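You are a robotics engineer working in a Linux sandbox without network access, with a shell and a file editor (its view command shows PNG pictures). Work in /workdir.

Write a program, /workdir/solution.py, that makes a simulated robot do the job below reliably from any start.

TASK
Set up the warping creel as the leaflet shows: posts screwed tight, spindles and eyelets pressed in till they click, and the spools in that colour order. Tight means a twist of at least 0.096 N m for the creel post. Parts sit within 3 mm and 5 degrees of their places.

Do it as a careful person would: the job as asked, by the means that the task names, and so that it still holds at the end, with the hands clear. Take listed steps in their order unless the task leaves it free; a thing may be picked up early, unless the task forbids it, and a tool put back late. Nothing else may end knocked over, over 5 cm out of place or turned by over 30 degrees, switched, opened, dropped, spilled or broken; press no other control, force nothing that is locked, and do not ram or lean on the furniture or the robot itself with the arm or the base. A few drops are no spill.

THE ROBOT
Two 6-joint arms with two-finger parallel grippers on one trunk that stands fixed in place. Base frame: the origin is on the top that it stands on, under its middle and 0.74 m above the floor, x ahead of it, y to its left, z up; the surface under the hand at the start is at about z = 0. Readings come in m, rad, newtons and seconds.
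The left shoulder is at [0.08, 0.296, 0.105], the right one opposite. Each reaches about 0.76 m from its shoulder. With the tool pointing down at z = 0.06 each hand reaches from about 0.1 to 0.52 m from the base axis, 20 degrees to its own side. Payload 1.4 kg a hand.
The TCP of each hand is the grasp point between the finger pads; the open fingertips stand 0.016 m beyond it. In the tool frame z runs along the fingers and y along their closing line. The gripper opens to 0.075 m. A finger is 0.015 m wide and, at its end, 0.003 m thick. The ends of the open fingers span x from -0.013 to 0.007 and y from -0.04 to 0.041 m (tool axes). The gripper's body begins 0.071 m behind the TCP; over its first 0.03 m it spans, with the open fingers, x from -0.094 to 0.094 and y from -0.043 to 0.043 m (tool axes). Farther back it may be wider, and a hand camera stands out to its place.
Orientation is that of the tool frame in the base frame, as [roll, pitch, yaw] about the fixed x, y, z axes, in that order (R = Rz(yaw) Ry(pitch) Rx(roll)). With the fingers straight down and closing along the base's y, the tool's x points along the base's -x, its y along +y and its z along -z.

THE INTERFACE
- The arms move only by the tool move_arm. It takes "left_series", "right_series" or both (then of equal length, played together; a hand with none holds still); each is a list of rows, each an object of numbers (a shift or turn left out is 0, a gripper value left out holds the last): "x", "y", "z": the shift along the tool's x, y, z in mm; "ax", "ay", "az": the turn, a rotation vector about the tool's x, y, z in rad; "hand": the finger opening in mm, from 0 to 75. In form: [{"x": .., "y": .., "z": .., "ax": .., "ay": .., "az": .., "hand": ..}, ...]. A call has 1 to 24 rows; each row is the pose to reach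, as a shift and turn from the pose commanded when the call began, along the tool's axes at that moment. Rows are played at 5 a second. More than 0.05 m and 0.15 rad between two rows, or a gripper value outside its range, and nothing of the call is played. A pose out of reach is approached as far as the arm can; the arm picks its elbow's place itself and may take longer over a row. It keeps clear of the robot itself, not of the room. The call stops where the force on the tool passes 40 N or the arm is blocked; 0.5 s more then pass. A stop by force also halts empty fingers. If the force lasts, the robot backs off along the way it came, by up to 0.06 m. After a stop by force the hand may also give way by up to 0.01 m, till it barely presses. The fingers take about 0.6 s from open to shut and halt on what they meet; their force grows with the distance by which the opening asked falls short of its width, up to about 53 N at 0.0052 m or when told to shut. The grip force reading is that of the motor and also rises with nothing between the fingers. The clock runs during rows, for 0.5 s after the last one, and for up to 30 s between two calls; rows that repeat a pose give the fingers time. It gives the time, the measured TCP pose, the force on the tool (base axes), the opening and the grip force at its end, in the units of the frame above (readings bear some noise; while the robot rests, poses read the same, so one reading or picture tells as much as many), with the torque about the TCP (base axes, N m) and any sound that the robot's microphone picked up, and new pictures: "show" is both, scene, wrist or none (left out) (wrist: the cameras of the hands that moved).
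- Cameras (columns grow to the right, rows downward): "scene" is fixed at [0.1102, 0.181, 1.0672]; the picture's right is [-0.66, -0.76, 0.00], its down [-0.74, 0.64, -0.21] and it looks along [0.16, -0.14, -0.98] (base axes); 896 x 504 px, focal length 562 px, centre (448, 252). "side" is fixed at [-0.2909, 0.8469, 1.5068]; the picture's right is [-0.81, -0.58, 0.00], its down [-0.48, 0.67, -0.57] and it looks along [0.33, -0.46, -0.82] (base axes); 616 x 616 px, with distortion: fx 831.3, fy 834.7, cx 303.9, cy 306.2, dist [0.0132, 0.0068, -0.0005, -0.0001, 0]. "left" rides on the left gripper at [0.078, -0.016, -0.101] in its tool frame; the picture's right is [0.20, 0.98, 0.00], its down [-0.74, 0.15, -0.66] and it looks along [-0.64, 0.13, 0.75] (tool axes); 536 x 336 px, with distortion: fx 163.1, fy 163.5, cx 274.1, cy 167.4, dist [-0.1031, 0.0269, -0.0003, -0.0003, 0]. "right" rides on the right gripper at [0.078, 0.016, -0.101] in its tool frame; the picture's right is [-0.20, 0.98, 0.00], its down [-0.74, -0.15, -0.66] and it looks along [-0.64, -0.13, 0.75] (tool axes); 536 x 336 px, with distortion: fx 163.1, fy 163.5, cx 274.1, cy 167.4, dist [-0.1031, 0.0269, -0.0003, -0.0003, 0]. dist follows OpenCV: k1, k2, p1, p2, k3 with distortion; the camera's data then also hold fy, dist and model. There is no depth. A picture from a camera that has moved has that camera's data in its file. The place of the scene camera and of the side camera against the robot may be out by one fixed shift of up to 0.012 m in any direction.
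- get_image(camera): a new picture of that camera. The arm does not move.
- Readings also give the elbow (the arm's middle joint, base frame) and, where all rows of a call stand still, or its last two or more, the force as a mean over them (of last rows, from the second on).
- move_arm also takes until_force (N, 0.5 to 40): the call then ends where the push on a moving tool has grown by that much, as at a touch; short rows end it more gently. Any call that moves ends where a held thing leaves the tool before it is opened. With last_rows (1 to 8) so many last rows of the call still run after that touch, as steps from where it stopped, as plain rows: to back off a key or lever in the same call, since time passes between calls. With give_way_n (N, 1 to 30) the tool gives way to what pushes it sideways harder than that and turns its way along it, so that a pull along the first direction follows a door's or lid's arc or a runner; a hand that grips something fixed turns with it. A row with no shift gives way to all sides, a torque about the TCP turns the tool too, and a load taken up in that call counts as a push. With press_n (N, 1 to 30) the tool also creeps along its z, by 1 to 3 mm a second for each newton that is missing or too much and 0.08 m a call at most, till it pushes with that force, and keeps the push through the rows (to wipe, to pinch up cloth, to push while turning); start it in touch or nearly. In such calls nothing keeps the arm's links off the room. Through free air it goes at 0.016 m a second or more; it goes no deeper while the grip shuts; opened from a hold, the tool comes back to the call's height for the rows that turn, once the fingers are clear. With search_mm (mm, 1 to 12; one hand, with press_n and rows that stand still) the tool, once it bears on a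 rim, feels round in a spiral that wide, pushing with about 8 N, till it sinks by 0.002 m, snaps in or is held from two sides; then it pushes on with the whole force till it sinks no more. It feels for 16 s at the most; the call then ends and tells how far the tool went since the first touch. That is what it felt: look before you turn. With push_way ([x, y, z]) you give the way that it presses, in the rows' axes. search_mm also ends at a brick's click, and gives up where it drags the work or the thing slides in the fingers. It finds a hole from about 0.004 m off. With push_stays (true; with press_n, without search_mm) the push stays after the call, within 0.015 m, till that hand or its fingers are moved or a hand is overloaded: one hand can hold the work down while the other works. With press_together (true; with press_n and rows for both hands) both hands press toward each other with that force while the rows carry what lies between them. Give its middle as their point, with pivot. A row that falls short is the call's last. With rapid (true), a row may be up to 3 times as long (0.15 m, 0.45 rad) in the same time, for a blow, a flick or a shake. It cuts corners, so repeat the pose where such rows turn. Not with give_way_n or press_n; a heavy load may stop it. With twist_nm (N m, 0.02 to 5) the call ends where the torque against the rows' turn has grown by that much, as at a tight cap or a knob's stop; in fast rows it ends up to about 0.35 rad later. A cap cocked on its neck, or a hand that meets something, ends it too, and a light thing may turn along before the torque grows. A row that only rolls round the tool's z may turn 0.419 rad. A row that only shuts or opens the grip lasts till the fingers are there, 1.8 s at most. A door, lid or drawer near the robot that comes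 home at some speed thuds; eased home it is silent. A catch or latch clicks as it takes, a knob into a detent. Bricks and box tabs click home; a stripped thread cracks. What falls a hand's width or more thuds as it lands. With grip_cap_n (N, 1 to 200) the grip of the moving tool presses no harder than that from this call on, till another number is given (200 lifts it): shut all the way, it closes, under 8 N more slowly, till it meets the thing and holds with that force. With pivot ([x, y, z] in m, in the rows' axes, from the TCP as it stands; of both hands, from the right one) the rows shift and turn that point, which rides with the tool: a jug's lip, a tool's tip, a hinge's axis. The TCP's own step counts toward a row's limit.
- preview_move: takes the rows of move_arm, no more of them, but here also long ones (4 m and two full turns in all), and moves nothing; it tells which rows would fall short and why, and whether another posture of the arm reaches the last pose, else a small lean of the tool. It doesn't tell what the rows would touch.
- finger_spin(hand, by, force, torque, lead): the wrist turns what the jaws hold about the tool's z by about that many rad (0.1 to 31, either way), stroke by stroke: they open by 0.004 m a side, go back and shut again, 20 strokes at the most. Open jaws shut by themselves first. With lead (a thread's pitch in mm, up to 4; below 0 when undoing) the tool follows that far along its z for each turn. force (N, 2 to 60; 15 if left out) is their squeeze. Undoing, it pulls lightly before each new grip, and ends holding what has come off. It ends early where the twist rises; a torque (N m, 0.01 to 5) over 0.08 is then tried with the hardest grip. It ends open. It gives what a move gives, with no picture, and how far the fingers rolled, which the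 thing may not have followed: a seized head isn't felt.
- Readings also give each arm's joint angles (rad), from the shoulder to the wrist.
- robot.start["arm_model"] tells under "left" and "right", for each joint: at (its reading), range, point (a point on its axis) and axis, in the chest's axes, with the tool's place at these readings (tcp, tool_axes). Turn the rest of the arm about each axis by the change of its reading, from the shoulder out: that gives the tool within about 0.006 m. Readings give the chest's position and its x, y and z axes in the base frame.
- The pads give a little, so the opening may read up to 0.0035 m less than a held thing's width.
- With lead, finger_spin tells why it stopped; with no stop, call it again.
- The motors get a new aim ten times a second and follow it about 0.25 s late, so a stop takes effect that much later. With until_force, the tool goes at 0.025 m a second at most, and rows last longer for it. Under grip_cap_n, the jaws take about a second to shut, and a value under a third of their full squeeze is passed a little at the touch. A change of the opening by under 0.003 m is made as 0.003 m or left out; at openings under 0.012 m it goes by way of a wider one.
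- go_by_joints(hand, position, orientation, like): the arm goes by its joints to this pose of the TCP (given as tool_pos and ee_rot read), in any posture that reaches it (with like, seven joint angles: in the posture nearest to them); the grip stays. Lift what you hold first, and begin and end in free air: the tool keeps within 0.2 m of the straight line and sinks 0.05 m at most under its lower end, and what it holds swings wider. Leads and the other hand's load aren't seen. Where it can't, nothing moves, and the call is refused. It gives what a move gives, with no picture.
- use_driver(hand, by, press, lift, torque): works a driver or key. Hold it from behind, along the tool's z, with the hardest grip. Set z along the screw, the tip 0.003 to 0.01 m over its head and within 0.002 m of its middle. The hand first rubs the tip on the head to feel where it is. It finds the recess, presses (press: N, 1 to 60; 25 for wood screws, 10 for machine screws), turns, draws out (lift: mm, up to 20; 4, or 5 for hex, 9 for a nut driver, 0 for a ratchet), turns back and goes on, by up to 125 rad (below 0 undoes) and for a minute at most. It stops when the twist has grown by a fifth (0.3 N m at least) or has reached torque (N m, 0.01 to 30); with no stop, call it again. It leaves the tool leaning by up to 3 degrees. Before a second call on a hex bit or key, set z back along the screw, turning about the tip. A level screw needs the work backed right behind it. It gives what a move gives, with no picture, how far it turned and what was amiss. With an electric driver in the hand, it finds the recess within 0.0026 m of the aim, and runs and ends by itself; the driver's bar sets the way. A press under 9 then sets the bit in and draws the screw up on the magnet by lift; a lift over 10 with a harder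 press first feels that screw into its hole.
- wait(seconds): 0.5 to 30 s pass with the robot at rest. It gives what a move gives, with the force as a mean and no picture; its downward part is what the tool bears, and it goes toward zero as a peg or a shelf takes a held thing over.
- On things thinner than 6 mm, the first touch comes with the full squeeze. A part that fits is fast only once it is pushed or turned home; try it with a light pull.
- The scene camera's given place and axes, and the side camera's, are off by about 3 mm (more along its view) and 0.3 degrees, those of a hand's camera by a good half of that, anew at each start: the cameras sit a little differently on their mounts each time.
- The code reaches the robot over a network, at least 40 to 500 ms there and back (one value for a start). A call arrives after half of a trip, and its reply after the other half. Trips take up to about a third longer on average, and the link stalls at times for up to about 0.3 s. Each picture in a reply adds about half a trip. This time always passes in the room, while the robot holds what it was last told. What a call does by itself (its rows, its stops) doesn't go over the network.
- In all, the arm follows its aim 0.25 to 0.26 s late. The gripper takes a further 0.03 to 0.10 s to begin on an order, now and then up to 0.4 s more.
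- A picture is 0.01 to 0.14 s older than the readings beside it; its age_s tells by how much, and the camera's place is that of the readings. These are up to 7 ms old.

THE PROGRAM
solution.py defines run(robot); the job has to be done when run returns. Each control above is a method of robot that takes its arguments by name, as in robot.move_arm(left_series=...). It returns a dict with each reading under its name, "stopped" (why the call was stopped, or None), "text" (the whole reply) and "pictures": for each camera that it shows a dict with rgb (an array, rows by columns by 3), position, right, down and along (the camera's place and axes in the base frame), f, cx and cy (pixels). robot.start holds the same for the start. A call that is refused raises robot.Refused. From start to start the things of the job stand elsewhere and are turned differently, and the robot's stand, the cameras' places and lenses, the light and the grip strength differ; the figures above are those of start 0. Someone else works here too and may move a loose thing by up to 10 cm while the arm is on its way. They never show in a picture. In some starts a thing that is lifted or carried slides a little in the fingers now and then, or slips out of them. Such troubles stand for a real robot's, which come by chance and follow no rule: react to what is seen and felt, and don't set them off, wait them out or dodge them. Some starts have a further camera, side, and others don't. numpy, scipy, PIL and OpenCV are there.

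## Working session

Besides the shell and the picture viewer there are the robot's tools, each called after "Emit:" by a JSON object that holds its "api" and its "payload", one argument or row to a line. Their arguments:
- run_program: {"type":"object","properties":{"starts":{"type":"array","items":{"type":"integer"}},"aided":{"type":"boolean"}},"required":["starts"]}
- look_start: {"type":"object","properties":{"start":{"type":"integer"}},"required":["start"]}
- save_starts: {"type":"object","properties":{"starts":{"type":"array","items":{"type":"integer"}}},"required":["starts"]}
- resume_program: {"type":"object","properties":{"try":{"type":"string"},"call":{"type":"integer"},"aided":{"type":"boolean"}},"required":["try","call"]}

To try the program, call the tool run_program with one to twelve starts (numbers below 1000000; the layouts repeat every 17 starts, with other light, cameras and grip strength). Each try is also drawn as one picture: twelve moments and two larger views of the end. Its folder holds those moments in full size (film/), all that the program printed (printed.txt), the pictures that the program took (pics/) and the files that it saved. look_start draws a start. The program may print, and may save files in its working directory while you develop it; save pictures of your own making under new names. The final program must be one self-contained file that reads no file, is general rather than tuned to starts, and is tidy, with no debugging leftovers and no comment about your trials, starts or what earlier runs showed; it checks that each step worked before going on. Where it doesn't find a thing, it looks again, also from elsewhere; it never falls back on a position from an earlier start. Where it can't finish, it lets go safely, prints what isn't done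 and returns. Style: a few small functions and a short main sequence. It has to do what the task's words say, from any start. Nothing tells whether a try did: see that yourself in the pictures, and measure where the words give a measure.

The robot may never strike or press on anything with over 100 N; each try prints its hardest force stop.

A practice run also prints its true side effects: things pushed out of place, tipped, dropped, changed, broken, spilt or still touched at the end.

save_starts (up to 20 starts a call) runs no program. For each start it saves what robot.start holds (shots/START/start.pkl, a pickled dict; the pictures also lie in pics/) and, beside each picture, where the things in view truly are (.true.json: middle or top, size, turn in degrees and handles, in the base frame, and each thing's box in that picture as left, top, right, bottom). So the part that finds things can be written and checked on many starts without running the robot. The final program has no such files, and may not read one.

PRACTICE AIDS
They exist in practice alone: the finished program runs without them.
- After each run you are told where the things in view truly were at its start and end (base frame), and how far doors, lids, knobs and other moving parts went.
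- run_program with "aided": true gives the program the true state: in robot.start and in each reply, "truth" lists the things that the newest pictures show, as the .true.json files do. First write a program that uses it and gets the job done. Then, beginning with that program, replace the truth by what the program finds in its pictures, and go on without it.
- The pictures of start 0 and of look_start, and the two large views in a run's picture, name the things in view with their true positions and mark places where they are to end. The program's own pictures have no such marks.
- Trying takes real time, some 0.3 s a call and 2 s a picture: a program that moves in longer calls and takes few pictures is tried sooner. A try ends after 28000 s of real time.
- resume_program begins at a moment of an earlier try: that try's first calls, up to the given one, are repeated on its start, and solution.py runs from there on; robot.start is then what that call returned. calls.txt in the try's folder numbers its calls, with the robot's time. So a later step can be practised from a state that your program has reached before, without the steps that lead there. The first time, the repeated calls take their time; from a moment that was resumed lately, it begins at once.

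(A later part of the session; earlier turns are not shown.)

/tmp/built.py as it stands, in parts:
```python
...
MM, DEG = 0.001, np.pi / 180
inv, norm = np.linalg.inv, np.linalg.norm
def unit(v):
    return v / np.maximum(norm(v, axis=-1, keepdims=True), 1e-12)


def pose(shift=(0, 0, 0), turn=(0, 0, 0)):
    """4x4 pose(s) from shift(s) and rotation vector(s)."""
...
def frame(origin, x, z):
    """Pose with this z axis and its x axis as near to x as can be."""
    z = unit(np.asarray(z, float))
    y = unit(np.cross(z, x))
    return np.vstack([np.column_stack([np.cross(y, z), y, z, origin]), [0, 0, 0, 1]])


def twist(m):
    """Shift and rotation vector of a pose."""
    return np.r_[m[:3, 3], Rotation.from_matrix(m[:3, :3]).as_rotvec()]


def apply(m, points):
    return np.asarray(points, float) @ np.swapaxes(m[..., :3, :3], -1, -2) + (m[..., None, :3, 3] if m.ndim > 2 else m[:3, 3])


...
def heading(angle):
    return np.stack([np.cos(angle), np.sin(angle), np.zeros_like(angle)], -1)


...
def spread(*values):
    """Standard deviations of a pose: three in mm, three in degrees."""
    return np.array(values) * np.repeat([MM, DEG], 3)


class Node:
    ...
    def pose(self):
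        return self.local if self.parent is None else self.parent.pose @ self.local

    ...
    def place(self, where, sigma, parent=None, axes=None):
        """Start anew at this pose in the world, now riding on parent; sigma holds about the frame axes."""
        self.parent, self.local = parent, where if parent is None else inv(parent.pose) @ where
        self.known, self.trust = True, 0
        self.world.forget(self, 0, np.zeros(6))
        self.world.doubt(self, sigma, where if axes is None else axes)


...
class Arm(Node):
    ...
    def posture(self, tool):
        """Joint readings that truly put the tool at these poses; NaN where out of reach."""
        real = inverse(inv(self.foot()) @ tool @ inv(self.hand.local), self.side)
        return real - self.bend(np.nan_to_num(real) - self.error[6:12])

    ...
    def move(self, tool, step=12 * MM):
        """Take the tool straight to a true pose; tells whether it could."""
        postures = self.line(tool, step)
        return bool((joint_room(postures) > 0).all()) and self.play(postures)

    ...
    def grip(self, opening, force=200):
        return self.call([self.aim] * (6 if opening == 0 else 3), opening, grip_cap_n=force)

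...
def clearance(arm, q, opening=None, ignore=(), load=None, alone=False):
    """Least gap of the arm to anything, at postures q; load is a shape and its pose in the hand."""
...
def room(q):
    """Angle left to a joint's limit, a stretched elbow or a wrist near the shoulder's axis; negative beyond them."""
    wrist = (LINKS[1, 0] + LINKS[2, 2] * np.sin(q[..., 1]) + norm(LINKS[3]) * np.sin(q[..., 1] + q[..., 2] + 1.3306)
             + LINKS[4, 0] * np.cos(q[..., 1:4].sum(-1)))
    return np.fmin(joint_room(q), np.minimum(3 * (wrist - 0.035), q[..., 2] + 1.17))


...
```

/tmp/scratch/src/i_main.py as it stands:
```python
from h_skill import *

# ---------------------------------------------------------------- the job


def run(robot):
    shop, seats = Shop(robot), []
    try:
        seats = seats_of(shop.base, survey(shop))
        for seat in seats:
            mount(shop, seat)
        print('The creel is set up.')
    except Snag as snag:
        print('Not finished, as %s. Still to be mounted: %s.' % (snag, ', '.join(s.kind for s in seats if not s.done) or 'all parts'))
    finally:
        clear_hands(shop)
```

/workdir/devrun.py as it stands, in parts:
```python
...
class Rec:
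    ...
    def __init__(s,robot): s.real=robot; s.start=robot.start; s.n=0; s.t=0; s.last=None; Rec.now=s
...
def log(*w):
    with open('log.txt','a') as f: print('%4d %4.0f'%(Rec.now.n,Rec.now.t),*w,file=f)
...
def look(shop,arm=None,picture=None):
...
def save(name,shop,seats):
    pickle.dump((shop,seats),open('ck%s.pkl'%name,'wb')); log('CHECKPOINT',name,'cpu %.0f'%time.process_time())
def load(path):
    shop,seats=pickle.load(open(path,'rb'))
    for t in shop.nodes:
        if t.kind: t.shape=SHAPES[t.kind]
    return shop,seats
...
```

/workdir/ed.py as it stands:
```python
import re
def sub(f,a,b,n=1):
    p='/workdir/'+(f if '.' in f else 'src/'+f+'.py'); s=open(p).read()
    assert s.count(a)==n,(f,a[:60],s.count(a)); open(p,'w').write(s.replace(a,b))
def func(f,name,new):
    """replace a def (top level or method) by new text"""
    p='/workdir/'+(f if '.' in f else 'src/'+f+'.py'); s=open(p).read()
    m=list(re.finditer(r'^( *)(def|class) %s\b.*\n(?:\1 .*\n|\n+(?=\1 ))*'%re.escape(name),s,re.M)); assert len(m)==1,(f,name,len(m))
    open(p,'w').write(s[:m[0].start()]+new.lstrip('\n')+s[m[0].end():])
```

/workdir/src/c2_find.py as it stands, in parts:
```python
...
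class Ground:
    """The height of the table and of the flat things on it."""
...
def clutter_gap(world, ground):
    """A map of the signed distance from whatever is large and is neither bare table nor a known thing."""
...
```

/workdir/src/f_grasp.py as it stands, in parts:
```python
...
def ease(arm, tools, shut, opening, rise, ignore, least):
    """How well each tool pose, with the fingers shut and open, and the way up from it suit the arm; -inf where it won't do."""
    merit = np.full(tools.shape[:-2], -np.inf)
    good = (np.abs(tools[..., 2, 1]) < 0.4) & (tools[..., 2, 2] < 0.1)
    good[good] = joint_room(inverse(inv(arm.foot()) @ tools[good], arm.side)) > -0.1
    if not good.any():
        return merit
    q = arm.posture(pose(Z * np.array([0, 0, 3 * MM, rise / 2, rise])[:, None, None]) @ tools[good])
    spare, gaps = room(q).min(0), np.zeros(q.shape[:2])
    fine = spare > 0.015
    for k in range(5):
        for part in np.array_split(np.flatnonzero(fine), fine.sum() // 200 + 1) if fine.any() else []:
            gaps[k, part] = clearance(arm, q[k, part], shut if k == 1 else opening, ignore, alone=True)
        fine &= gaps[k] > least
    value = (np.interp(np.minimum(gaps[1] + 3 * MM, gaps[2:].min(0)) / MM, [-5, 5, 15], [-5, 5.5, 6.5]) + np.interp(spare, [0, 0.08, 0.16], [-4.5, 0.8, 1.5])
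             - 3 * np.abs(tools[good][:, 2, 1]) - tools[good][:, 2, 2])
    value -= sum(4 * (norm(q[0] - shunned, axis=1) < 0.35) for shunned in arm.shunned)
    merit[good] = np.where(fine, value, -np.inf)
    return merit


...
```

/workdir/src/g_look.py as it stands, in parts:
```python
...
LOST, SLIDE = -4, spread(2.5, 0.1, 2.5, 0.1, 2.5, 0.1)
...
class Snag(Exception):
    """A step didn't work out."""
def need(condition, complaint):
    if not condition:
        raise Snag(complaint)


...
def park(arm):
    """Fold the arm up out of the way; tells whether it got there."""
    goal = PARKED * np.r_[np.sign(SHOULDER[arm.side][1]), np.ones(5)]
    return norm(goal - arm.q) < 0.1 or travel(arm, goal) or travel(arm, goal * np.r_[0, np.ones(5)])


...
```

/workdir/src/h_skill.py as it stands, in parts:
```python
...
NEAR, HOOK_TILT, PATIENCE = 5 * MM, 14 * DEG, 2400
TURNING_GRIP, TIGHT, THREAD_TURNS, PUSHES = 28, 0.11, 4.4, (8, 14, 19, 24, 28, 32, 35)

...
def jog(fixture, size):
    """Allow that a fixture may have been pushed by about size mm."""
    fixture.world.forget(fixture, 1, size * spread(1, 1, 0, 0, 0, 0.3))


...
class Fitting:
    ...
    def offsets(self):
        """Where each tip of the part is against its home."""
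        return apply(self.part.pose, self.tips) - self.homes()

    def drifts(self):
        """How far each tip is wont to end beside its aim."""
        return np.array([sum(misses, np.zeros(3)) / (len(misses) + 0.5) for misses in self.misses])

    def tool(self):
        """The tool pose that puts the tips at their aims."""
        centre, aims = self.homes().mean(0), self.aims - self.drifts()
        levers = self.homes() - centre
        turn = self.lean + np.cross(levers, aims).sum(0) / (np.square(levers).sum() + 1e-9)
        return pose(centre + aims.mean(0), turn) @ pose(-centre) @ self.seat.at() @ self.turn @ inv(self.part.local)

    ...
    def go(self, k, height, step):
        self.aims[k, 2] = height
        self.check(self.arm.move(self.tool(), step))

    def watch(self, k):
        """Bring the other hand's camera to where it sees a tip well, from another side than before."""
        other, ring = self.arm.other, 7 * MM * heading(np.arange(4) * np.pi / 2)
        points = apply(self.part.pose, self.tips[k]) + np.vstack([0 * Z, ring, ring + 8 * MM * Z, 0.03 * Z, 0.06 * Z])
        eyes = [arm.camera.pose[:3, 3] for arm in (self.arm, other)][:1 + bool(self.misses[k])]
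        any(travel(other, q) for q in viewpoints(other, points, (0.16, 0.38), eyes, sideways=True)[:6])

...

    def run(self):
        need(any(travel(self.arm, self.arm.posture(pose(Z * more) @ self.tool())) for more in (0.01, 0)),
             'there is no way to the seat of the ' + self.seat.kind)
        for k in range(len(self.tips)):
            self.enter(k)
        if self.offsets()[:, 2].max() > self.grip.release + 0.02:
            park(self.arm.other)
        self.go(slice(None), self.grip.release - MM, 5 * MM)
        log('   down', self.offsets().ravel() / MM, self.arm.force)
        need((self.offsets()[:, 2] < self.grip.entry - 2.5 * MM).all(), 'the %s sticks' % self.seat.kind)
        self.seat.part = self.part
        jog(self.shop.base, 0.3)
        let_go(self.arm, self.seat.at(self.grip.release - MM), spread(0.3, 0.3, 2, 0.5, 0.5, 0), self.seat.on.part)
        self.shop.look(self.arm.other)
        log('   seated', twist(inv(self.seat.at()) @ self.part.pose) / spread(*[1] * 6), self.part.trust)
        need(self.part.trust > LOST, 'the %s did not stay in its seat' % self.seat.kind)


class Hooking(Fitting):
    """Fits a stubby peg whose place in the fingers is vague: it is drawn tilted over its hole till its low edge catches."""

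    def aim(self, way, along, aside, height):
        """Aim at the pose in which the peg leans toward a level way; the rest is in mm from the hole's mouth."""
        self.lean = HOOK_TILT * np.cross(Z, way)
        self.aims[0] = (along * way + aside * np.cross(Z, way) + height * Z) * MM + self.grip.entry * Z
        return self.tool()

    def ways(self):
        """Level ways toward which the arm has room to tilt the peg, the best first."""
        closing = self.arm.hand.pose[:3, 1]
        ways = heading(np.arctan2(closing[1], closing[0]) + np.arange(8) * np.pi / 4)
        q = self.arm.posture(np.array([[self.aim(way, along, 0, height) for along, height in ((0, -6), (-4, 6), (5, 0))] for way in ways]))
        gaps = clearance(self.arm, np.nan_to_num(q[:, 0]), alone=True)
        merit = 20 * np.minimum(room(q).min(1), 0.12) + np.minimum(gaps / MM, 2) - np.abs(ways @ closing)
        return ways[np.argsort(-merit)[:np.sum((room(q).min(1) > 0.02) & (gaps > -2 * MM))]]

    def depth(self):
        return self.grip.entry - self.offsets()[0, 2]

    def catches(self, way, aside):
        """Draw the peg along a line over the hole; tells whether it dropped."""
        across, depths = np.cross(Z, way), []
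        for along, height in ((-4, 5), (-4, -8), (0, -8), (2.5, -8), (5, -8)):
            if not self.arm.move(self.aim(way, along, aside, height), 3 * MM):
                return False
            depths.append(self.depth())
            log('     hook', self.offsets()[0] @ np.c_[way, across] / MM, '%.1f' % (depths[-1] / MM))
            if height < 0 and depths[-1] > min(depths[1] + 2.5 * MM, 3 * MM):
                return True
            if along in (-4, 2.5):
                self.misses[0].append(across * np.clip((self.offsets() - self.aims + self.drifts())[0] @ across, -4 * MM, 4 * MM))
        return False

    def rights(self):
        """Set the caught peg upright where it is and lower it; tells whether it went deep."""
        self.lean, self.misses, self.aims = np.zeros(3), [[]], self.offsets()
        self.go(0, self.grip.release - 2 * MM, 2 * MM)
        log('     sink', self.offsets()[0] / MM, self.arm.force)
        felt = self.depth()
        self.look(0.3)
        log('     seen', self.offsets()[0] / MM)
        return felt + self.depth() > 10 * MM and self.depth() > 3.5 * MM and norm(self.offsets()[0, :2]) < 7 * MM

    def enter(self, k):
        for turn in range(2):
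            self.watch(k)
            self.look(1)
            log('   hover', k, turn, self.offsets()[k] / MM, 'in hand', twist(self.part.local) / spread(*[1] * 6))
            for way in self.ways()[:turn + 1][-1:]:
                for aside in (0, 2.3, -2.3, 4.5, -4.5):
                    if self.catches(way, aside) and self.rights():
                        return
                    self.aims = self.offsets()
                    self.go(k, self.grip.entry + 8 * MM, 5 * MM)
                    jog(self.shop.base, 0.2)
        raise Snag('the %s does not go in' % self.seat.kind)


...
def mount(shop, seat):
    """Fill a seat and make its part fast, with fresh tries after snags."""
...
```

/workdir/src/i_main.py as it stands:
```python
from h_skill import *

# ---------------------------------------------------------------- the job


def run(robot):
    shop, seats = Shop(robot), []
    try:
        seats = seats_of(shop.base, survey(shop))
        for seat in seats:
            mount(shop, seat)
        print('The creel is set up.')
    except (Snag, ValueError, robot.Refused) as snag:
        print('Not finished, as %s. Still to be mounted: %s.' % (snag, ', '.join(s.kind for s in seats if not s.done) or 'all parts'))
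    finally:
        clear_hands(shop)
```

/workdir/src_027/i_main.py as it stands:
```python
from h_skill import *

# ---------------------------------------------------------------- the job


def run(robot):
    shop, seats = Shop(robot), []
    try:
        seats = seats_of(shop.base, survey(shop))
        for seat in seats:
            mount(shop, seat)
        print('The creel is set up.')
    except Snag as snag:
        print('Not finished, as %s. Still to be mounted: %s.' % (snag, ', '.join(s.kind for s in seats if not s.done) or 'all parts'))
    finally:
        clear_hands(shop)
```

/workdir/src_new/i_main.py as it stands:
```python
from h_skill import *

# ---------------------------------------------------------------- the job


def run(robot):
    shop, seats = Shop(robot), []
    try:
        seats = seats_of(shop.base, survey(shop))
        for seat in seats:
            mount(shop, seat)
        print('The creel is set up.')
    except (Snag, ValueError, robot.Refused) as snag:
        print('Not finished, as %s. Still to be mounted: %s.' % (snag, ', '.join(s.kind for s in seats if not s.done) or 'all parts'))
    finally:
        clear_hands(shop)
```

```bash
cd /workdir; sed -n '/^ 923 /,/^ 958 /p' runs/027_start66/log.txt | cut -c1-80; cp -r src src_029; python - <<'E'
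from ed import *
func('h_skill','Hooking','''
class Hooking(Fitting):
    """Fits a stubby peg whose place in the fingers is vague: it is drawn tilted over its hole till its low edge catches."""

    def aim(self, way, along, aside, height):
        """Aim at the pose in which the peg leans toward a level way; the rest is in mm from the hole's mouth."""
        self.lean = HOOK_TILT * np.cross(Z, way)
        self.aims[0] = (along * way + aside * np.cross(Z, way) + height * Z) * MM + self.grip.entry * Z
        return self.tool()

    def ways(self):
        """Level ways toward which the arm has room to tilt the peg, the best first."""
        closing = self.arm.hand.pose[:3, 1]
        ways = heading(np.arctan2(closing[1], closing[0]) + np.arange(8) * np.pi / 4)
        q = self.arm.posture(np.array([[self.aim(way, along, 0, height) for along, height in ((0, -6), (-9, 6), (7, 0))] for way in ways]))
        gaps = clearance(self.arm, np.nan_to_num(q[:, 0]), alone=True)
        merit = 20 * np.minimum(room(q).min(1), 0.12) + np.minimum(gaps / MM, 2) - np.abs(ways @ closing)
        return ways[np.argsort(-merit)[:np.sum((room(q).min(1) > 0.02) & (gaps > -2 * MM))]]

    def depth(self):
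        return self.grip.entry - self.offsets()[0, 2]

    def catches(self, way, aside):
        """Draw the peg along a line over the hole, from the flat beside it; tells whether it dropped."""
        across = np.cross(Z, way)
        for along, height in ((-9, 5), (-9, -8), (-5, -8), (-2, -8), (1, -8), (4, -8), (7, -8)):
            if not self.arm.move(self.aim(way, along, aside, height), 3 * MM):
                return False
            log('     hook', self.offsets()[0] @ np.c_[way, across] / MM, '%.1f' % (self.depth() / MM))
            if along == -9:
                self.flat = self.depth()
            if self.depth() > min(self.flat + 2.5 * MM, 6 * MM):
                return True
            if along in (-9, 4):
                self.misses[0].append(across * np.clip((self.offsets() - self.aims + self.drifts())[0] @ across, -4 * MM, 4 * MM))
        return self.depth() > 3 * MM

    def sunk(self):
        return self.depth() > min(self.flat + 6 * MM, 7.5 * MM)

    def rights(self):
        """Set the caught peg upright and lower it, if need be letting it swing in an eased grip; tells whether it went deep."""
        self.lean, self.misses, self.aims = np.zeros(3), [[]], self.offsets()
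        self.go(0, self.grip.release - 2 * MM, 2 * MM)
        log('     sink', self.offsets()[0] / MM, self.arm.force)
        swing = unit(np.cross(self.arm.hand.pose[:3, 1], Z))
        for aside in (0, 3, -3, 0):
            if not self.sunk():
                self.arm.grip(0, EASED_GRIP)
                self.aims[0] = aside * MM * swing
                self.go(0, self.grip.release - 3 * MM, 2 * MM)
                log('     eased', self.offsets()[0] / MM, self.arm.force, '%.1f' % (self.arm.opening / MM))
        return self.sunk() and norm(self.offsets()[0, :2]) < 7 * MM

    def enter(self, k):
        for turn in range(2):
            self.watch(k)
            self.look(1)
            log('   hover', k, turn, self.offsets()[k] / MM, 'in hand', twist(self.part.local) / spread(*[1] * 6))
            for way in self.ways()[:turn + 1][-1:]:
                for aside in (0, 2.3, -2.3, 4.5, -4.5):
                    if self.catches(way, aside) and self.rights():
                        return
                    self.aims = self.offsets()
                    self.go(k, self.grip.entry + 8 * MM, 5 * MM)
                    self.arm.grip(0, self.grip.force)
                    jog(self.shop.base, 0.2)
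        raise Snag('the %s does not go in' % self.seat.kind)
''')
sub('h_skill',"TURNING_GRIP, TIGHT, THREAD_TURNS, PUSHES = 28, 0.11,","EASED_GRIP, TURNING_GRIP, TIGHT, THREAD_TURNS, PUSHES = 4, 28, 0.11,")
E
cat > bench_eye.py <<'E'
"""dev: insert eyelets again and again with a model that is made wrong"""
import sys; sys.path[:0]=['/workdir']
import devrun
from devrun import *
from devrun import log
def truth(shop,arm):
    shop.look(arm); T=Rec.now.last['truth']
    r=[t for t in T if t['name']=='guide rail']; h=arm.held.pose[:3,3]
    e=min((t for t in T if t['name']=='guide eyelet'),key=lambda t:norm(np.array(t['centre'])-h),default=None)
    return 'eyelet %s rail %s'%(e and ('%.0f'%(e['centre'][2]*1e3-202),e['tilt']),r and (r[0]['centre'][2],r[0]['tilt']))
def job(robot,ck,errors):
    shop,seats=load('/workdir/runs/'+ck); shop.robot.real=robot; Rec.now=shop.robot; shop.clutter=clutter_gap(shop,Ground(shop))
    old=Hooking.enter
    def enter(self,k):
        arm,th=self.arm,self.part
        for pitch,dx,dy,dz in errors:
            hand=arm.hand.pose; start=th.pose; pivot=frame(apply(start,0.006*Z),np.cross(hand[:3,1],start[:3,2]),start[:3,2])
            good=th.local
            th.place(pivot@pose(np.array([dx,dy,dz])*MM,Y*pitch*DEG)@inv(pivot)@start,spread(.3,.1,.3,.1,.3,.1),arm.hand,pivot)
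            h_skill.SLIDE=SLIDE*.05; n0=Rec.now.n
            try:
                f=Hooking(arm,self.seat); need(arm.move(pose(.004*Z)@f.tool()),'no way')
            except Snag as s:
                log('SKIP',s); th.local=good; continue
            try: old(f,0); ok='ok'
            except Snag as s: ok=str(s)
            log('TRIAL',(pitch,dx,dy,dz),ok,Rec.now.n-n0,truth(shop,arm))
            arm.grip(0,EASED_GRIP); f.lean=np.zeros(3); f.aims=f.offsets(); f.go(0,.026,5*MM); arm.grip(0,45)
            log('  OUT',truth(shop,arm))
            th.local=th.local@inv(pivot)@pivot@inv(inv(start)@pivot@pose(np.array([dx,dy,dz])*MM)@inv(pivot)@start)
        h_skill.SLIDE=SLIDE
        self.__init__(arm,self.seat); arm.move(self.tool()); old(self,0)
    Hooking.enter=enter
    try:
        for i,seat in enumerate(seats):
            if not seat.done: mount(shop,seat); save(i,shop,seats)
    except Exception: log(traceback.format_exc())
E
cat > solution.py <<'E'
import sys; sys.path[:0]=['/workdir']
import bench_eye
def run(robot): bench_eye.job(robot,'027_start69/ck10.pkl',[(16,0,0,0),(-16,0,0,2.5),(-16,0,1.5,-2.5),(16,2,-1.5,0),(0,0,2,3.5),(0,-2,-2,-3.5)])
E
```

```text
 923 2066    hover 0 1 [ 7.8 -2.2 24.8] in hand [  0.5   0.3  14.   -0.  -90.2  
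 924 2069      hook [-4.3  1.9] -5.9
 925 2070      hook [-3.5 -0.1] -3.8
 926 2072      hook [ 0.5 -2.3] -1.8
 927 2074      hook [ 2.3 -3. ] -1.5
 928 2075      hook [ 3.4 -0.9] -1.4
 930 2078      hook [-3.2  3.4] -7.4
 931 2080      hook [-3.   2.5] -3.7
 932 2082      hook [ 0.5 -0.1] -2.7
 933 2083      hook [ 2.1 -0.7] -2.4
 934 2085      hook [ 3.8 -0.7] -2.0
 936 2088      hook [-4.1 -2.3] -5.6
 937 2089      hook [-3.9 -2.2] -2.6
 938 2091      hook [ 0.7 -3.9] -0.6
 939 2092      hook [ 1.6 -2.7] -0.6
 940 2094      hook [ 3.7 -3.5] 1.0
 941 2096      sink [ 4.4  0.4 13.8] [ 1.9 -0.6  4.4]
 943 2096      seen [ 4.5  1.5 12.9]
 945 2099      hook [-4.   5.7] -7.5
 946 2101      hook [-3.3  3.9] -2.8
 947 2103      hook [-0.8  2.9] -3.6
 948 2104      hook [2.2 1.9] -3.1
 949 2106      hook [3.5 3.1] -3.1
 951 2109      hook [-3.6 -3.4] -6.4
 952 2111      hook [-3.7 -3.6] -2.3
 953 2112      hook [ 0.9 -4.9] -1.1
 954 2114      hook [ 3.7 -4.7] 2.8
 955 2116      sink [ 5.1  0.2 13.1] [4.2 1.2 3.4]
 957 2116      seen [ 4.7  1.3 12.5]
 958 2118 SNAG the eyelet does not go in
```

Emit:
{"api": "resume_program", "payload": {
  "try": "027_start69",
  "call": 577,
  "aided": true
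}}

```text
start 69: the program ran to its end; ended at 2552 s after 689 calls; force stops 0; side effects: cr eye is still touched; picture: runs/030_start69/film.png
truly, at the start (base frame, m): warp spool middle [0.343, -0.179, 0.044], turned 102.0 degrees; warp spool middle [0.293, -0.036, 0.044], turned 129.0 degrees; warp spool middle [0.418, 0.044, 0.036], turned -88.0 degrees; warp spool middle [0.267, -0.155, 0.044], turned -90.0 degrees; guide rail middle [0.307, 0.576, 0.018], turned 0.0 degrees; creel spindle middle [0.401, 0.505, 0.019], turned -44.0 degrees; creel spindle middle [0.095, 0.441, 0.011], turned 98.0 degrees; creel spindle middle [0.308, 0.641, 0.016], turned 54.0 degrees; creel spindle middle [0.43, 0.35, 0.011], turned -58.0 degrees; creel post middle [0.352, 0.44, 0.104], turned -90.0 degrees; creel post middle [0.352, 0.51, 0.104], turned -90.0 degrees; guide eyelet middle [0.215, -0.042, 0.018], turned 70.0 degrees; guide eyelet middle [0.182, -0.087, 0.025], turned -90.0 degrees; guide eyelet middle [0.218, -0.082, 0.018], turned -156.0 degrees; guide eyelet middle [0.177, -0.011, 0.02], turned -34.0 degrees; towel middle [0.411, -0.362, 0.02], its own corners [[0.465, -0.448, 0.001], [0.46, -0.35, 0.001], [0.372, -0.295, 0.001], [0.344, -0.366, 0.001]], 17% lying open
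truly, at the end (base frame, m): warp spool middle [0.288, 0.299, 0.075], turned -162.0 degrees; warp spool middle [0.288, 0.232, 0.075], turned 41.0 degrees; warp spool middle [0.289, 0.167, 0.075], turned -118.0 degrees; warp spool middle [0.286, 0.101, 0.075], turned -164.0 degrees; guide rail middle [0.346, 0.225, 0.084], turned 127.0 degrees; creel spindle middle [0.288, 0.167, 0.072], turned 179.0 degrees; creel spindle middle [0.287, 0.101, 0.072], turned -157.0 degrees; creel spindle middle [0.289, 0.299, 0.072], turned -152.0 degrees; creel spindle middle [0.289, 0.233, 0.072], turned 80.0 degrees; creel post middle [0.287, 0.058, 0.109], turned -166.0 degrees; creel post middle [0.29, 0.342, 0.109], turned -157.0 degrees; guide eyelet middle [0.288, 0.31, 0.229], turned -121.0 degrees; guide eyelet middle [0.182, -0.087, 0.025], turned -90.0 degrees; guide eyelet middle [0.128, 0.158, 0.01], turned 63.0 degrees; guide eyelet middle [0.176, -0.011, 0.02], turned -35.0 degrees; creel base middle [0.288, 0.2, 0.017], turned -91.0 degrees
  r = _umath_linalg.det(a, signature=signature)
```

```bash
cd /workdir; grep -v -E 'locate|unfitted|push' runs/030_start69/log.txt | cut -c1-120 | head -130
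```

```text
 583 1289    rescued [('base', array([23.7,  4.9]), array([21.3, 15.5]))]
 589 1312   eyelet [217.1 -86.4  20.8] right merit 8.9 [-11.    0.    5.5   0.   90.    0. ] 
 593 1329    reached [0.9 0.4 0.6] [0.8 0.7 2.5]
 594 1331    gripped 17.5 [ 0.9 -0.4  0.3  0.1  0.   0.1]
 598 1342 SKIP the eyelet is held awry
 602 1346    hover 0 0 [ 0.8 -0.7 34.7] in hand [   3.2    0.1   13.1    0.  -106.     0.1]
 603 1349      hook [-9.   1.2] -4.7
 604 1351      hook [-10.   -0.1] -4.5
 605 1353      hook [-9.7 -0.1] -5.8
 606 1355      hook [-8.3 -1.2] -6.1
 607 1357      hook [-4.5 -1.1] -5.8
 608 1359      hook [-0.1 -1. ] 5.7
 609 1360      sink [-0.2  3.5 14.7] [ -4.3 -11.   -3.8]
 611 1364      eased [ 0.4 -0.4  7.9] [-2.5 -3.7  0.4] 18.2
 612 1364 TRIAL (-16, 0, 0, 2.5) ok 13 eyelet ('4', 6) rail (0.199, 4)
 616 1369   OUT eyelet ('21', 2) rail (0.199, 4)
 616 1369 SKIP the eyelet is held awry
 620 1376    rescued [('rail', array([97.5,  9. ]), array([100.4,  44.9])), ('eyelet', array([18.2,  3.3]), array([16.6,
 620 1376    hover 0 0 [-0.2  0.6 21.4] in hand [ 10.9  -1.4  14.8   0.  -92.2   0.1]
 621 1381      hook [-8.9 -0.2] -7.1
 622 1383      hook [-8.9 -1.2] 1.1
 623 1384      hook [-6.8 -2.5] 0.8
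 624 1386      hook [-4.  -1.8] 1.3
 625 1387      hook [-1.5 -2.3] 1.7
 626 1389      hook [ 1.7 -1.6] 3.5
 627 1390      hook [ 3.4 -0.4] 3.4
 628 1392      sink [ 2.1 -3.6  4.5] [-2.5 -5.1 -2.1]
 629 1392 TRIAL (16, 2, -1.5, 0) ok 12 eyelet ('8', 12) rail (0.087, 30)
 633 1397   OUT eyelet ('16', 11) rail (0.084, 29)
 637 1404    hover 0 0 [-0.6 -1.3 31.3] in hand [  7.5   2.1  12.7   0.  -92.2   0. ]
 638 1407      hook [-9.3 -0.4] -6.3
 639 1409      hook [-8.4  0.8] 6.6
 640 1410      sink [  7.8   6.2 -10.4] [ 1.   4.8 -2.1]
 643 1416      hook [-8.6  2.4] -8.3
 644 1418      hook [-8.3  1.4] 6.7
 645 1420      sink [ 8.7  5.5 -9.7] [-1.4 -4.  -2.7]
 648 1425      hook [-9.2 -2.7] -5.7
 649 1427      hook [-9.  -2.4] 5.7
 650 1428      hook [-5.7 -3. ] 13.1
 651 1430      sink [ 3.7  6.8 -9.7] [-1.4 -6.2 -3.5]
 654 1436      hook [-9.2  4. ] -8.2
 655 1438      hook [-9.   4.2] 7.0
 656 1439      sink [ 11.2   5.1 -11.3] [-1.1  1.4 -2.4]
 659 1445      hook [-9.7 -5.6] -5.9
 660 1447      hook [-9.5 -4.7] 7.2
 661 1448      sink [  4.5  11.6 -10.5] [ 0.7  0.8 -1. ]
 667 1460    hover 0 1 [ 7.4 13.5  8.2] in hand [  7.5   2.1  12.7   0.  -92.2   0. ]
 668 1464      hook [-8.7 -0.1] -3.6
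 669 1465      hook [-8.8  0.5] 14.9
 670 1467      sink [ -7.2  -3.8 -10.2] [ 0.8  6.1 -0.1]
 673 1473      hook [-9.1  1.8] -6.2
 674 1474      hook [-8.9  2.6] 13.8
 675 1476      sink [-8.9 -1.5 -8.3] [ 2.4 11.5  0.1]
 678 1482      hook [-9.4 -2.3] -7.3
 679 1484      hook [-9.3 -2.5] 7.9
 680 1486      sink [-5.9 -6.1 -8. ] [ 2.4  5.5 -0.2]
 683 1491      hook [-9.2  4.1] -5.9
 684 1493      hook [-9.   4.4] 9.1
 685 1495      sink [-9.9 -0.6 -8.9] [1.3 6.8 0.2]
 688 1501      hook [-9.8 -4.4] -5.0
 689 1502      hook [-9.7 -5.5] 10.5
 690 1504      sink [-4.1 -8.6 -8. ] [ 0.6  4.6 -0.7]
 693 1508 TRIAL (0, 0, 2, 3.5) the eyelet does not go in 59 eyelet ('6', 11) rail (0.084, 29)
 697 1514   OUT eyelet ('16', 11) rail (0.084, 29)
 702 1526    hover 0 0 [ 0.3 -0.6 34.3] in hand [ 14.6  -1.9  11.    0.  -92.2   0. ]
 703 1531      hook [-7.3 -0.5] -6.1
 704 1533      hook [-8.3 -0.6] 6.6
 705 1534      sink [  7.5   6.9 -13.2] [-0.8 -7.5 -3.5]
 708 1540      hook [-9.7  1.4] -7.5
 709 1542      hook [-9.3  2.1] 6.4
 710 1544      sink [  8.7   6.7 -10.5] [-1.1 -1.7 -2.1]
 713 1550      hook [-9.6 -2.8] -10.4
 714 1552      hook [-8.7 -2.3] 6.2
 715 1554      sink [  5.4   9.  -16.3] [-1.1 -7.  -3.7]
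 718 1560      hook [-9.9  2.7] 3.2
 719 1561      hook [-9.1  4.3] 6.7
 720 1563      sink [  9.9   4.7 -11.2] [-0.4 -0.9 -2.2]
 723 1569      hook [-8.6 -3.7] -9.1
 724 1571      hook [-8.1 -5.2] 4.9
 725 1572      hook [-5.6 -4.4] 12.7
 726 1574      sink [ 1.8  9.1 -8.6] [-1.3 -0.7 -1.8]
 731 1581    hover 0 1 [ 2.8 11.4  9.6] in hand [ 14.7  -1.9  11.1   0.  -92.2   0. ]
 732 1584      hook [-9.7 -0.7] -4.8
 733 1586      hook [-9.2 -0.2] 7.3
 734 1588      sink [-6.8 -5.5 -9.9] [1.2 5.6 0. ]
 737 1593      hook [-9.   1.7] -5.1
 738 1595      hook [-8.3  2.8] 17.2
 739 1597      sink [ -7.2  -1.8 -11.1] [ 1.6  7.  -0.1]
 742 1603      hook [-9.6 -2.6] -5.2
 743 1605      hook [-9.3 -2.6] 10.4
 744 1606      sink [-5.8 -6.7 -8.9] [1.7 6.4 0. ]
 747 1612      hook [-9.3  3.5] -5.8
 748 1614      hook [-8.9  5.5] 17.9
 749 1616      sink [-10.4  -0.8  -9.7] [1.6 9.9 1.4]
 752 1622      hook [-8.7 -5.1] -6.1
 753 1624      hook [-9.3 -4. ] 13.8
 754 1625      sink [-4.6 -7.4 -9.8] [1.8 6.  0. ]
 757 1629 TRIAL (0, -2, -2, -3.5) the eyelet does not go in 59 eyelet ('15', 11) rail (0.084, 29)
 761 1635   OUT eyelet ('21', 11) rail (0.084, 29)
 765 1640    hover 0 0 [-0.   0.1 28. ] in hand [ 11.2   0.1  12.9   0.  -92.2   0. ]
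 766 1646      hook [-8.9 -0.1] -6.4
 767 1648      hook [-8.9 -1.7] 5.7
 768 1649      hook [-5.3 -0.8] 14.9
 769 1651      sink [  3.7   5.9 -10.5] [ 0.6  1.2 -2. ]
 772 1656      hook [-8.6  2.6] -7.8
 773 1658      hook [-7.8  0.8] 6.8
 774 1660      sink [  7.9   5.6 -11.5] [ 0.3  7.4 -2.8]
 777 1666      hook [-8.9 -3.7] -7.6
 778 1668      hook [-8.4 -2.2] 6.7
 779 1669      sink [ 4.8  9.8 -9. ] [-0.7 -5.  -3. ]
 782 1675      hook [-9.8  3.1] -3.9
 783 1676      hook [-8.3  4.1] 6.7
 784 1678      sink [  8.9   3.6 -12.9] [-1.3 -4.2 -5.2]
 787 1684      hook [-8.6 -6. ] -6.9
 788 1686      hook [-8.6 -3.8] 6.3
 789 1687      sink [  5.5  10.4 -14.9] [-0.9  1.4 -2.4]
 794 1695    hover 0 1 [ 6.8 13.3  8.1] in hand [  9.8   0.1  13.9   0.  -93.2   0. ]
 795 1698      hook [-9.5 -1. ] -4.9
 796 1700      hook [-9.7 -0.3] 12.3
 797 1702      sink [-8.2 -4.8 -8.9] [ 2.   7.1 -0.4]
 800 1707      hook [-9.5  1.8] -3.4
 801 1709      hook [-9.9  1.4] 11.0
 802 1710      sink [-8.9 -3.8 -9.7] [0.7 6.8 1.5]
 805 1716      hook [-9.4 -1.4] -5.9
 806 1718      hook [-9.8 -3. ] 19.0
 807 1720      sink [-5.9 -7.1 -8.5] [ 0.8 12.6  1.2]
 810 1726      hook [-9.5  3.3] -5.8
 811 1728      hook [-9.6  5.1] 9.8
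 812 1729      sink [-10.4  -0.8  -8.7] [0.5 4.5 0.3]
 815 1735      hook [-9.8 -4.5] -5.9
```

```bash
cd /workdir; python - <<'E'
from ed import *
func('h_skill','sunk','''
    def sunk(self):
        return self.depth() > min(self.flat + 6.5 * MM, 7.5 * MM)
''')
func('h_skill','rights','''
    def rights(self):
        """Let the caught peg swing in an eased grip while its head is brought over the hole; tells whether it went deep."""
        self.misses, self.aims = [[]], self.offsets()
        self.go(0, self.aims[0, 2] - MM, 2 * MM)
        self.arm.grip(0, EASED_GRIP)
        closing = unit(self.arm.hand.pose[:3, 1] * [1, 1, 0])
        over = closing * (self.offsets()[0] @ closing)
        log('     eased', self.offsets()[0] / MM, self.arm.force, '%.1f' % (self.arm.opening / MM))
        for aside in (0, 3, -3, 0):
            if not self.sunk():
                self.lean, self.aims[0] = np.zeros(3), over + aside * MM * np.cross(closing, Z)
                self.go(0, self.grip.release - 3 * MM, 2 * MM)
                log('     sink', self.offsets()[0] / MM, self.arm.force)
        return self.sunk() and norm(self.offsets()[0, :2]) < 8 * MM
''')
E
cat > bench_eye.py <<'E'
"""dev: insert eyelets again and again with a model that is made wrong"""
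import sys; sys.path[:0]=['/workdir']
import devrun
from devrun import *
from devrun import log
class Stop(BaseException): pass
def truth(shop,arm):
    shop.look(arm); T=Rec.now.last['truth']
    r=[t for t in T if t['name']=='guide rail']; h=arm.held.pose[:3,3]
    e=min((t for t in T if t['name']=='guide eyelet'),key=lambda t:norm(np.array(t['centre'])-h),default=None)
    s='eyelet %s rail %s'%(e and ('%.0f'%(e['centre'][2]*1e3-202),e['tilt']),r and (r[0]['centre'][2],r[0]['tilt']))
    if r and r[0]['centre'][2]>.196 or r and r[0]['centre'][2]<.19: log('RAIL OFF',s); raise Stop
    return s
def job(robot,ck,errors,budget=420):
    shop,seats=load('/workdir/runs/'+ck); shop.robot.real=robot; Rec.now=shop.robot; shop.clutter=clutter_gap(shop,Ground(shop))
    old=Hooking.enter; n00=Rec.now.n; fails=[]
    def enter(self,k):
        arm,th=self.arm,self.part; A=th.local
        for swung,dx,dy,dz in errors:
            if Rec.now.n-n00>budget or len(fails)>1: raise Stop
            n0=Rec.now.n; h_skill.SLIDE=SLIDE*.05
            for sign in (1,-1,0):
                th.local=A; hand=arm.hand.pose; start=th.pose; pivot=frame(apply(start,0.006*Z),np.cross(hand[:3,1],start[:3,2]),start[:3,2])
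                th.place(pivot@pose(np.array([dx,dy,dz])*MM,Y*sign*swung*16*DEG)@inv(pivot)@start,spread(.3,.1,.3,.1,.3,.1),arm.hand,pivot)
                try: f=Hooking(arm,self.seat); need(arm.move(pose(.004*Z)@f.tool()),'no way'); break
                except Snag as s: pass
            try: old(f,0); ok='ok'
            except Snag as s: ok=str(s); fails.append(1)
            log('TRIAL',(sign*swung,dx,dy,dz),ok,Rec.now.n-n0,truth(shop,arm))
            arm.grip(0,EASED_GRIP); f.aims=f.offsets(); f.go(0,.026,5*MM); arm.grip(0,45)
            log('  OUT',truth(shop,arm))
        h_skill.SLIDE=SLIDE; th.local=A
        self.__init__(arm,self.seat); arm.move(self.tool()); old(self,0)
    Hooking.enter=enter
    try:
        for i,seat in enumerate(seats):
            if not seat.done: mount(shop,seat); save(i,shop,seats)
    except Stop: log('STOP')
    except Exception: log(traceback.format_exc())
E
cat > solution.py <<'E'
import sys; sys.path[:0]=['/workdir']
import bench_eye
def run(robot): bench_eye.job(robot,'027_start69/ck10.pkl',[(1,0,0,0),(0,0,0,0),(1,0,1.5,-2.5),(0,2,-1.5,0),(0,0,2,3.5),(0,-2,-2,-3.5)],200)
E
```

```text
(no output)
```

Emit:
{"api": "resume_program", "payload": {
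  "try": "027_start69",
  "call": 577,
  "aided": true
}}

```text
start 69: the program ran to its end; ended at 1566 s after 154 calls; force stops 0; side effects: cr eye is still touched; picture: runs/031_start69/film.png
truly, at the start (base frame, m): warp spool middle [0.343, -0.179, 0.044], turned 102.0 degrees; warp spool middle [0.293, -0.036, 0.044], turned 129.0 degrees; warp spool middle [0.418, 0.044, 0.036], turned -88.0 degrees; warp spool middle [0.267, -0.155, 0.044], turned -90.0 degrees; guide rail middle [0.307, 0.576, 0.018], turned 0.0 degrees; creel spindle middle [0.401, 0.505, 0.019], turned -44.0 degrees; creel spindle middle [0.095, 0.441, 0.011], turned 98.0 degrees; creel spindle middle [0.308, 0.641, 0.016], turned 54.0 degrees; creel spindle middle [0.43, 0.35, 0.011], turned -58.0 degrees; creel post middle [0.352, 0.44, 0.104], turned -90.0 degrees; creel post middle [0.352, 0.51, 0.104], turned -90.0 degrees; guide eyelet middle [0.215, -0.042, 0.018], turned 70.0 degrees; guide eyelet middle [0.182, -0.087, 0.025], turned -90.0 degrees; guide eyelet middle [0.218, -0.082, 0.018], turned -156.0 degrees; guide eyelet middle [0.177, -0.011, 0.02], turned -34.0 degrees; towel middle [0.411, -0.362, 0.02], its own corners [[0.465, -0.448, 0.001], [0.46, -0.35, 0.001], [0.372, -0.295, 0.001], [0.344, -0.366, 0.001]], 17% lying open
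truly, at the end (base frame, m): warp spool middle [0.279, 0.297, 0.075], turned -159.0 degrees; warp spool middle [0.283, 0.23, 0.075], turned 47.0 degrees; warp spool middle [0.285, 0.165, 0.075], turned -116.0 degrees; warp spool middle [0.286, 0.099, 0.075], turned -161.0 degrees; guide rail middle [0.345, 0.245, 0.107], turned 125.0 degrees; creel spindle middle [0.285, 0.165, 0.072], turned -179.0 degrees; creel spindle middle [0.287, 0.099, 0.072], turned -154.0 degrees; creel spindle middle [0.28, 0.297, 0.072], turned -150.0 degrees; creel spindle middle [0.282, 0.231, 0.072], turned 83.0 degrees; creel post middle [0.289, 0.056, 0.109], turned -163.0 degrees; creel post middle [0.278, 0.34, 0.109], turned -154.0 degrees; guide eyelet middle [0.295, 0.308, 0.213], turned -115.0 degrees; guide eyelet middle [0.182, -0.087, 0.025], turned -90.0 degrees; guide eyelet middle [0.217, -0.079, 0.018], turned 114.0 degrees; guide eyelet middle [0.176, -0.011, 0.02], turned -34.0 degrees; creel base middle [0.284, 0.198, 0.017], turned -88.0 degrees
```

```bash
cd /workdir; grep -v -E 'locate|unfitted|push' runs/031_start69/log.txt | cut -c1-100 | head -110
```

```text
 589 1310   eyelet [216.1 -50.6  17.3] right merit 2.7 [   9.3    0.    -4.4   -0.  -110.    -0. ] r
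 594 1329    reached [-0.6  1.   1.7] [ 1.1 -1.4  3.9]
 595 1331    gripped 10.6 [ 2.1 -0.9  1.2 -0.1  0.4  0.3]
 607 1350   eyelet [268.1 -79.6  17.4] right merit 13.8 [-9.2  0.   4.3  0.  95.   0. ] 
 612 1366    reached [-0.3 -0.2  0.7] [0.3 0.  3.2]
 613 1369    gripped 17.9 [-0.1  0.1  0.3  0.2  0.1 -0.2]
 615 1371    rescued [('base', array([39.8,  8.5]), array([38.5, 19.2])), ('eyelet', array([17.2,  3
 615 1371 SNAG the eyelet is held awry 
 627 1395   eyelet [ 295.9 -114.7   17.6] right merit 13.8 [-9.   0.   3.5  0.  90.   0. ] 
 631 1407    reached [ 0.6  0.6 -0.4] [0.5 0.  2. ]
 632 1409    gripped 17.9 [ 0.   0.7 -0.8 -0.  -0.1 -0.2]
 640 1424    hover 0 0 [-1.9 -0.4 27.8] in hand [   2.4   -0.2    9.7   -0.  -106.2   -0.1]
 641 1428      hook [-9.9 -0.7] -2.0
 642 1429      hook [-11.   -0.8] -1.4
 643 1431      hook [-8.5 -1.9] -2.2
 644 1432      hook [-6.4 -2.2] -2.6
 645 1434      hook [-3.6 -0. ] 4.3
 647 1437      eased [2.4 2.3 8.7] [-0.2 -3.  -1.2] 18.2
 648 1437 TRIAL (-1, 0, 0, 0) ok 11 eyelet ('7', 2) rail (0.193, 0)
 652 1443   OUT eyelet ('14', 3) rail (0.193, 0)
 656 1447    hover 0 0 [ 1.3  2.3 17.5] in hand [  2.8  -0.2   8.3  -0.  -90.3  -0.1]
 657 1449      hook [-8.8 -0.2] -8.5
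 658 1451      hook [-4.9  1.6] -0.5
 659 1453      hook [-4.2  1. ] -0.9
 660 1454      hook [-2.5 -0.4] 1.1
 661 1456      hook [-0.2 -0.6] 4.4
 663 1458      eased [ 0.3 -0.5  9.4] [-1.6 -3.9 -0.5] 18.2
 664 1460      sink [1.3 1.2 5. ] [1.2 3.3 1.9]
 665 1460 TRIAL (0, 0, 0, 0) ok 12 eyelet ('5', 6) rail (0.193, 0)
 669 1466   OUT eyelet ('6', 6) rail (0.194, 0)
 673 1471    hover 0 0 [-2.4  2.2  8.7] in hand [   5.2    1.3    9.9   -0.  -106.2   -0.1]
 674 1473      hook [-7.4  4.1] 15.3
 676 1476      eased [ 8.7  5.  -3.3] [0.9 3.1 1. ] 18.2
 679 1482      hook [-6.8  7. ] 16.6
 681 1485      eased [ 9.5  3.5 -5.4] [1.  3.7 1.2] 18.2
 684 1492      hook [-6.2  7.5] 18.2
 686 1495      eased [10.3  2.6 -7.4] [0.7 2.3 1.3] 18.2
 689 1501      hook [-5.   9.1] 20.9
 691 1504      eased [ 10.1   1.5 -10.1] [0.2 1.2 0.5] 18.2
 694 1511      hook [-8.3 -0.1] 11.1
 696 1514      eased [2.5 8.2 1.5] [-0.3  1.   0.9] 18.2
 701 1520    hover 0 1 [ 3.   9.5 10. ] in hand [   5.2    1.3    9.9   -0.  -106.2   -0.1]
 702 1522      hook [-9.6 -0.8] 3.8
 703 1524      hook [-9.1  0.2] 12.0
 705 1526      eased [8.6 3.5 0.8] [1.2 2.2 1. ] 18.2
 708 1532      hook [-11.6   1.7] 5.3
 709 1533      hook [-10.4   2.7] 13.8
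 711 1536      eased [10.3  2.2 -1.4] [0.2 1.2 0.8] 18.2
 714 1541      hook [-8.9 -2.3] -0.6
 715 1542      hook [-8.9 -2.1] 7.6
 717 1545      eased [7.  5.4 4.3] [0.6 0.8 1.9] 18.2
 720 1550      hook [-11.3   3.5] 7.0
 722 1553      eased [12.5  2.5  6.6] [0.6 3.  1.4] 18.2
 723 1554      sink [ 9.7 -4.8  1.2] [-3.3 -6.6 -2.8]
 726 1560      hook [-10.4  -5.2] 9.2
 728 1562      eased [7.9 8.8 0.2] [1.5 3.8 1.8] 18.2
 731 1566 RAIL OFF eyelet ('11', 21) rail (0.107, 40)
 731 1566 STOP
```

```bash
cd /workdir; python - <<'E'
from ed import *
sub('f_grasp',"(tools[..., 2, 2] < 0.1)","(tools[..., 2, 2] < (0.1 if least > 0 else 0.35))")
sub('h_skill','''    def run(self):
        need(any(travel''','''    def lower(self):
        if self.offsets()[:, 2].max() > self.grip.release + 0.02:
            park(self.arm.other)
        self.go(slice(None), self.grip.release - MM, 5 * MM)
        log('   down', self.offsets().ravel() / MM, self.arm.force)
        need((self.offsets()[:, 2] < self.grip.entry - 2.5 * MM).all(), 'the %s sticks' % self.seat.kind)

    def run(self):
        need(any(travel''')
sub('h_skill','''            self.enter(k)
        if self.offsets()[:, 2].max() > self.grip.release + 0.02:
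            park(self.arm.other)
        self.go(slice(None), self.grip.release - MM, 5 * MM)
        log('   down', self.offsets().ravel() / MM, self.arm.force)
        need((self.offsets()[:, 2] < self.grip.entry - 2.5 * MM).all(), 'the %s sticks' % self.seat.kind)
''','''            self.enter(k)
        self.lower()
''')
sub('h_skill','''                    jog(self.shop.base, 0.2)
        raise Snag('the %s does not go in' % self.seat.kind)


def drag''','''                    jog(self.shop.base, 0.2)
        raise Snag('the %s does not go in' % self.seat.kind)

    def lower(self):
        """A peg that has sunk is let go however deep it gets: pulling it back would lift the rail."""
        self.aims = self.offsets() * [1, 1, 0] + Z * (self.grip.release - 2 * MM)
        self.arm.move(self.tool(), 2 * MM)
        log('   down', self.offsets().ravel() / MM, self.arm.force)


def drag''')
E
cat > bench_eye.py <<'E'
"""dev: insert eyelets with a model that is made wrong"""
import sys; sys.path[:0]=['/workdir']
import devrun
from devrun import *
from devrun import log
class Stop(BaseException): pass
def truth(shop,arm,th):
    shop.robot.get_image(camera=arm.side); T=Rec.now.last['truth']
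    r=[t for t in T if t['name']=='guide rail']; h=th.pose[:3,3]
    e=min((t for t in T if t['name']=='guide eyelet'),key=lambda t:norm(np.array(t['centre'])-h),default=None)
    s='eyelet %s rail %s'%(e and ('%.0f'%(e['centre'][2]*1e3-202),e['tilt']),r and (r[0]['centre'][2],r[0]['tilt']))
    if r and r[0]['centre'][2]>.196 or r and r[0]['centre'][2]<.19: log('RAIL OFF',s); raise Stop
    return s
def job(robot,ck,errors,budget=330,seed=0):
    shop,seats=load('/workdir/runs/'+ck); shop.robot.real=robot; Rec.now=shop.robot; shop.clutter=clutter_gap(shop,Ground(shop)); shop.rng=np.random.default_rng(seed)
    old=Hooking.enter; n00=Rec.now.n; errors=list(errors)
    def enter(self,k):
        arm,th=self.arm,self.part; A=th.local
        if Rec.now.n-n00>budget or not errors: raise Stop
        swung,dx,dy,dz=errors.pop(0); n0=Rec.now.n; h_skill.SLIDE=SLIDE*.05
        for sign in (1,-1,0):
            th.local=A; hand=arm.hand.pose; start=th.pose; pivot=frame(apply(start,0.006*Z),np.cross(hand[:3,1],start[:3,2]),start[:3,2])
            th.place(pivot@pose(np.array([dx,dy,dz])*MM,Y*sign*swung*16*DEG)@inv(pivot)@start,spread(.3,.1,.3,.1,.3,.1),arm.hand,pivot)
            try: self.__init__(arm,self.seat); need(arm.move(pose(.01*Z)@self.tool()),'no way'); break
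            except Snag as s: pass
        try: old(self,0); ok='ok'
        except Snag as s: ok=str(s)
        h_skill.SLIDE=SLIDE
        log('TRIAL',(sign*swung,dx,dy,dz),ok,Rec.now.n-n0,truth(shop,arm,th)); need(ok=='ok',ok)
    Hooking.enter=enter
    oldgo=h_skill.let_go
    def let_go(arm,*a):
        th=arm.held; oldgo(arm,*a); log('  LETGO',truth(shop,arm,th))
    h_skill.let_go=let_go
    try:
        for i,seat in enumerate(seats):
            if not seat.done: mount(shop,seat)
    except Stop: log('STOP')
    except Exception: log(traceback.format_exc())
E
cat > solution.py <<'E'
import sys,os; sys.path[:0]=['/workdir']
import bench_eye
k=int(os.path.basename(os.getcwd())[:3])%3
E=[[(1,0,0,0),(-1,0,0,0),(1,0,1.5,-2.5),(-1,2,-1.5,0)],[(-1,0,2,3),(1,-2,0,2),(0,0,2,3.5),(0,-2,-2,-3.5)],[(1,2,-2,0),(-1,-2,0,-2.5),(-1,0,0,0),(1,0,0,0)]][k]
def run(robot): bench_eye.job(robot,'027_start69/ck10.pkl',E,seed=k)
E
```

```text
(no output)
```

Emit:
{"api": "resume_program", "payload": {
  "try": "027_start69",
  "call": 577,
  "aided": true
}}

```text
start 69: the program ran to its end; ended at 1957 s after 334 calls; force stops 0; side effects: cr eye is still touched; picture: runs/032_start69/film.png
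truly, at the start (base frame, m): warp spool middle [0.343, -0.179, 0.044], turned 102.0 degrees; warp spool middle [0.293, -0.036, 0.044], turned 129.0 degrees; warp spool middle [0.418, 0.044, 0.036], turned -88.0 degrees; warp spool middle [0.267, -0.155, 0.044], turned -90.0 degrees; guide rail middle [0.307, 0.576, 0.018], turned 0.0 degrees; creel spindle middle [0.401, 0.505, 0.019], turned -44.0 degrees; creel spindle middle [0.095, 0.441, 0.011], turned 98.0 degrees; creel spindle middle [0.308, 0.641, 0.016], turned 54.0 degrees; creel spindle middle [0.43, 0.35, 0.011], turned -58.0 degrees; creel post middle [0.352, 0.44, 0.104], turned -90.0 degrees; creel post middle [0.352, 0.51, 0.104], turned -90.0 degrees; guide eyelet middle [0.215, -0.042, 0.018], turned 70.0 degrees; guide eyelet middle [0.182, -0.087, 0.025], turned -90.0 degrees; guide eyelet middle [0.218, -0.082, 0.018], turned -156.0 degrees; guide eyelet middle [0.177, -0.011, 0.02], turned -34.0 degrees; towel middle [0.411, -0.362, 0.02], its own corners [[0.465, -0.448, 0.001], [0.46, -0.35, 0.001], [0.372, -0.295, 0.001], [0.344, -0.366, 0.001]], 17% lying open
truly, at the end (base frame, m): warp spool middle [0.288, 0.298, 0.075], turned -161.0 degrees; warp spool middle [0.29, 0.231, 0.075], turned 45.0 degrees; warp spool middle [0.29, 0.166, 0.075], turned -118.0 degrees; warp spool middle [0.289, 0.1, 0.075], turned -163.0 degrees; guide rail middle [0.29, 0.198, 0.193], turned 90.0 degrees; creel spindle middle [0.29, 0.166, 0.072], turned 179.0 degrees; creel spindle middle [0.29, 0.1, 0.072], turned -156.0 degrees; creel spindle middle [0.29, 0.298, 0.072], turned -152.0 degrees; creel spindle middle [0.29, 0.232, 0.072], turned 81.0 degrees; creel post middle [0.29, 0.057, 0.109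], turned -165.0 degrees; creel post middle [0.29, 0.341, 0.109], turned -156.0 degrees; guide eyelet middle [0.29, 0.297, 0.202], turned -121.0 degrees; guide eyelet middle [0.291, 0.165, 0.202], turned -104.0 degrees; guide eyelet middle [0.29, 0.231, 0.202], turned -167.0 degrees; guide eyelet middle [0.29, 0.1, 0.24], turned 152.0 degrees; creel base middle [0.29, 0.199, 0.017], turned -90.0 degrees
```

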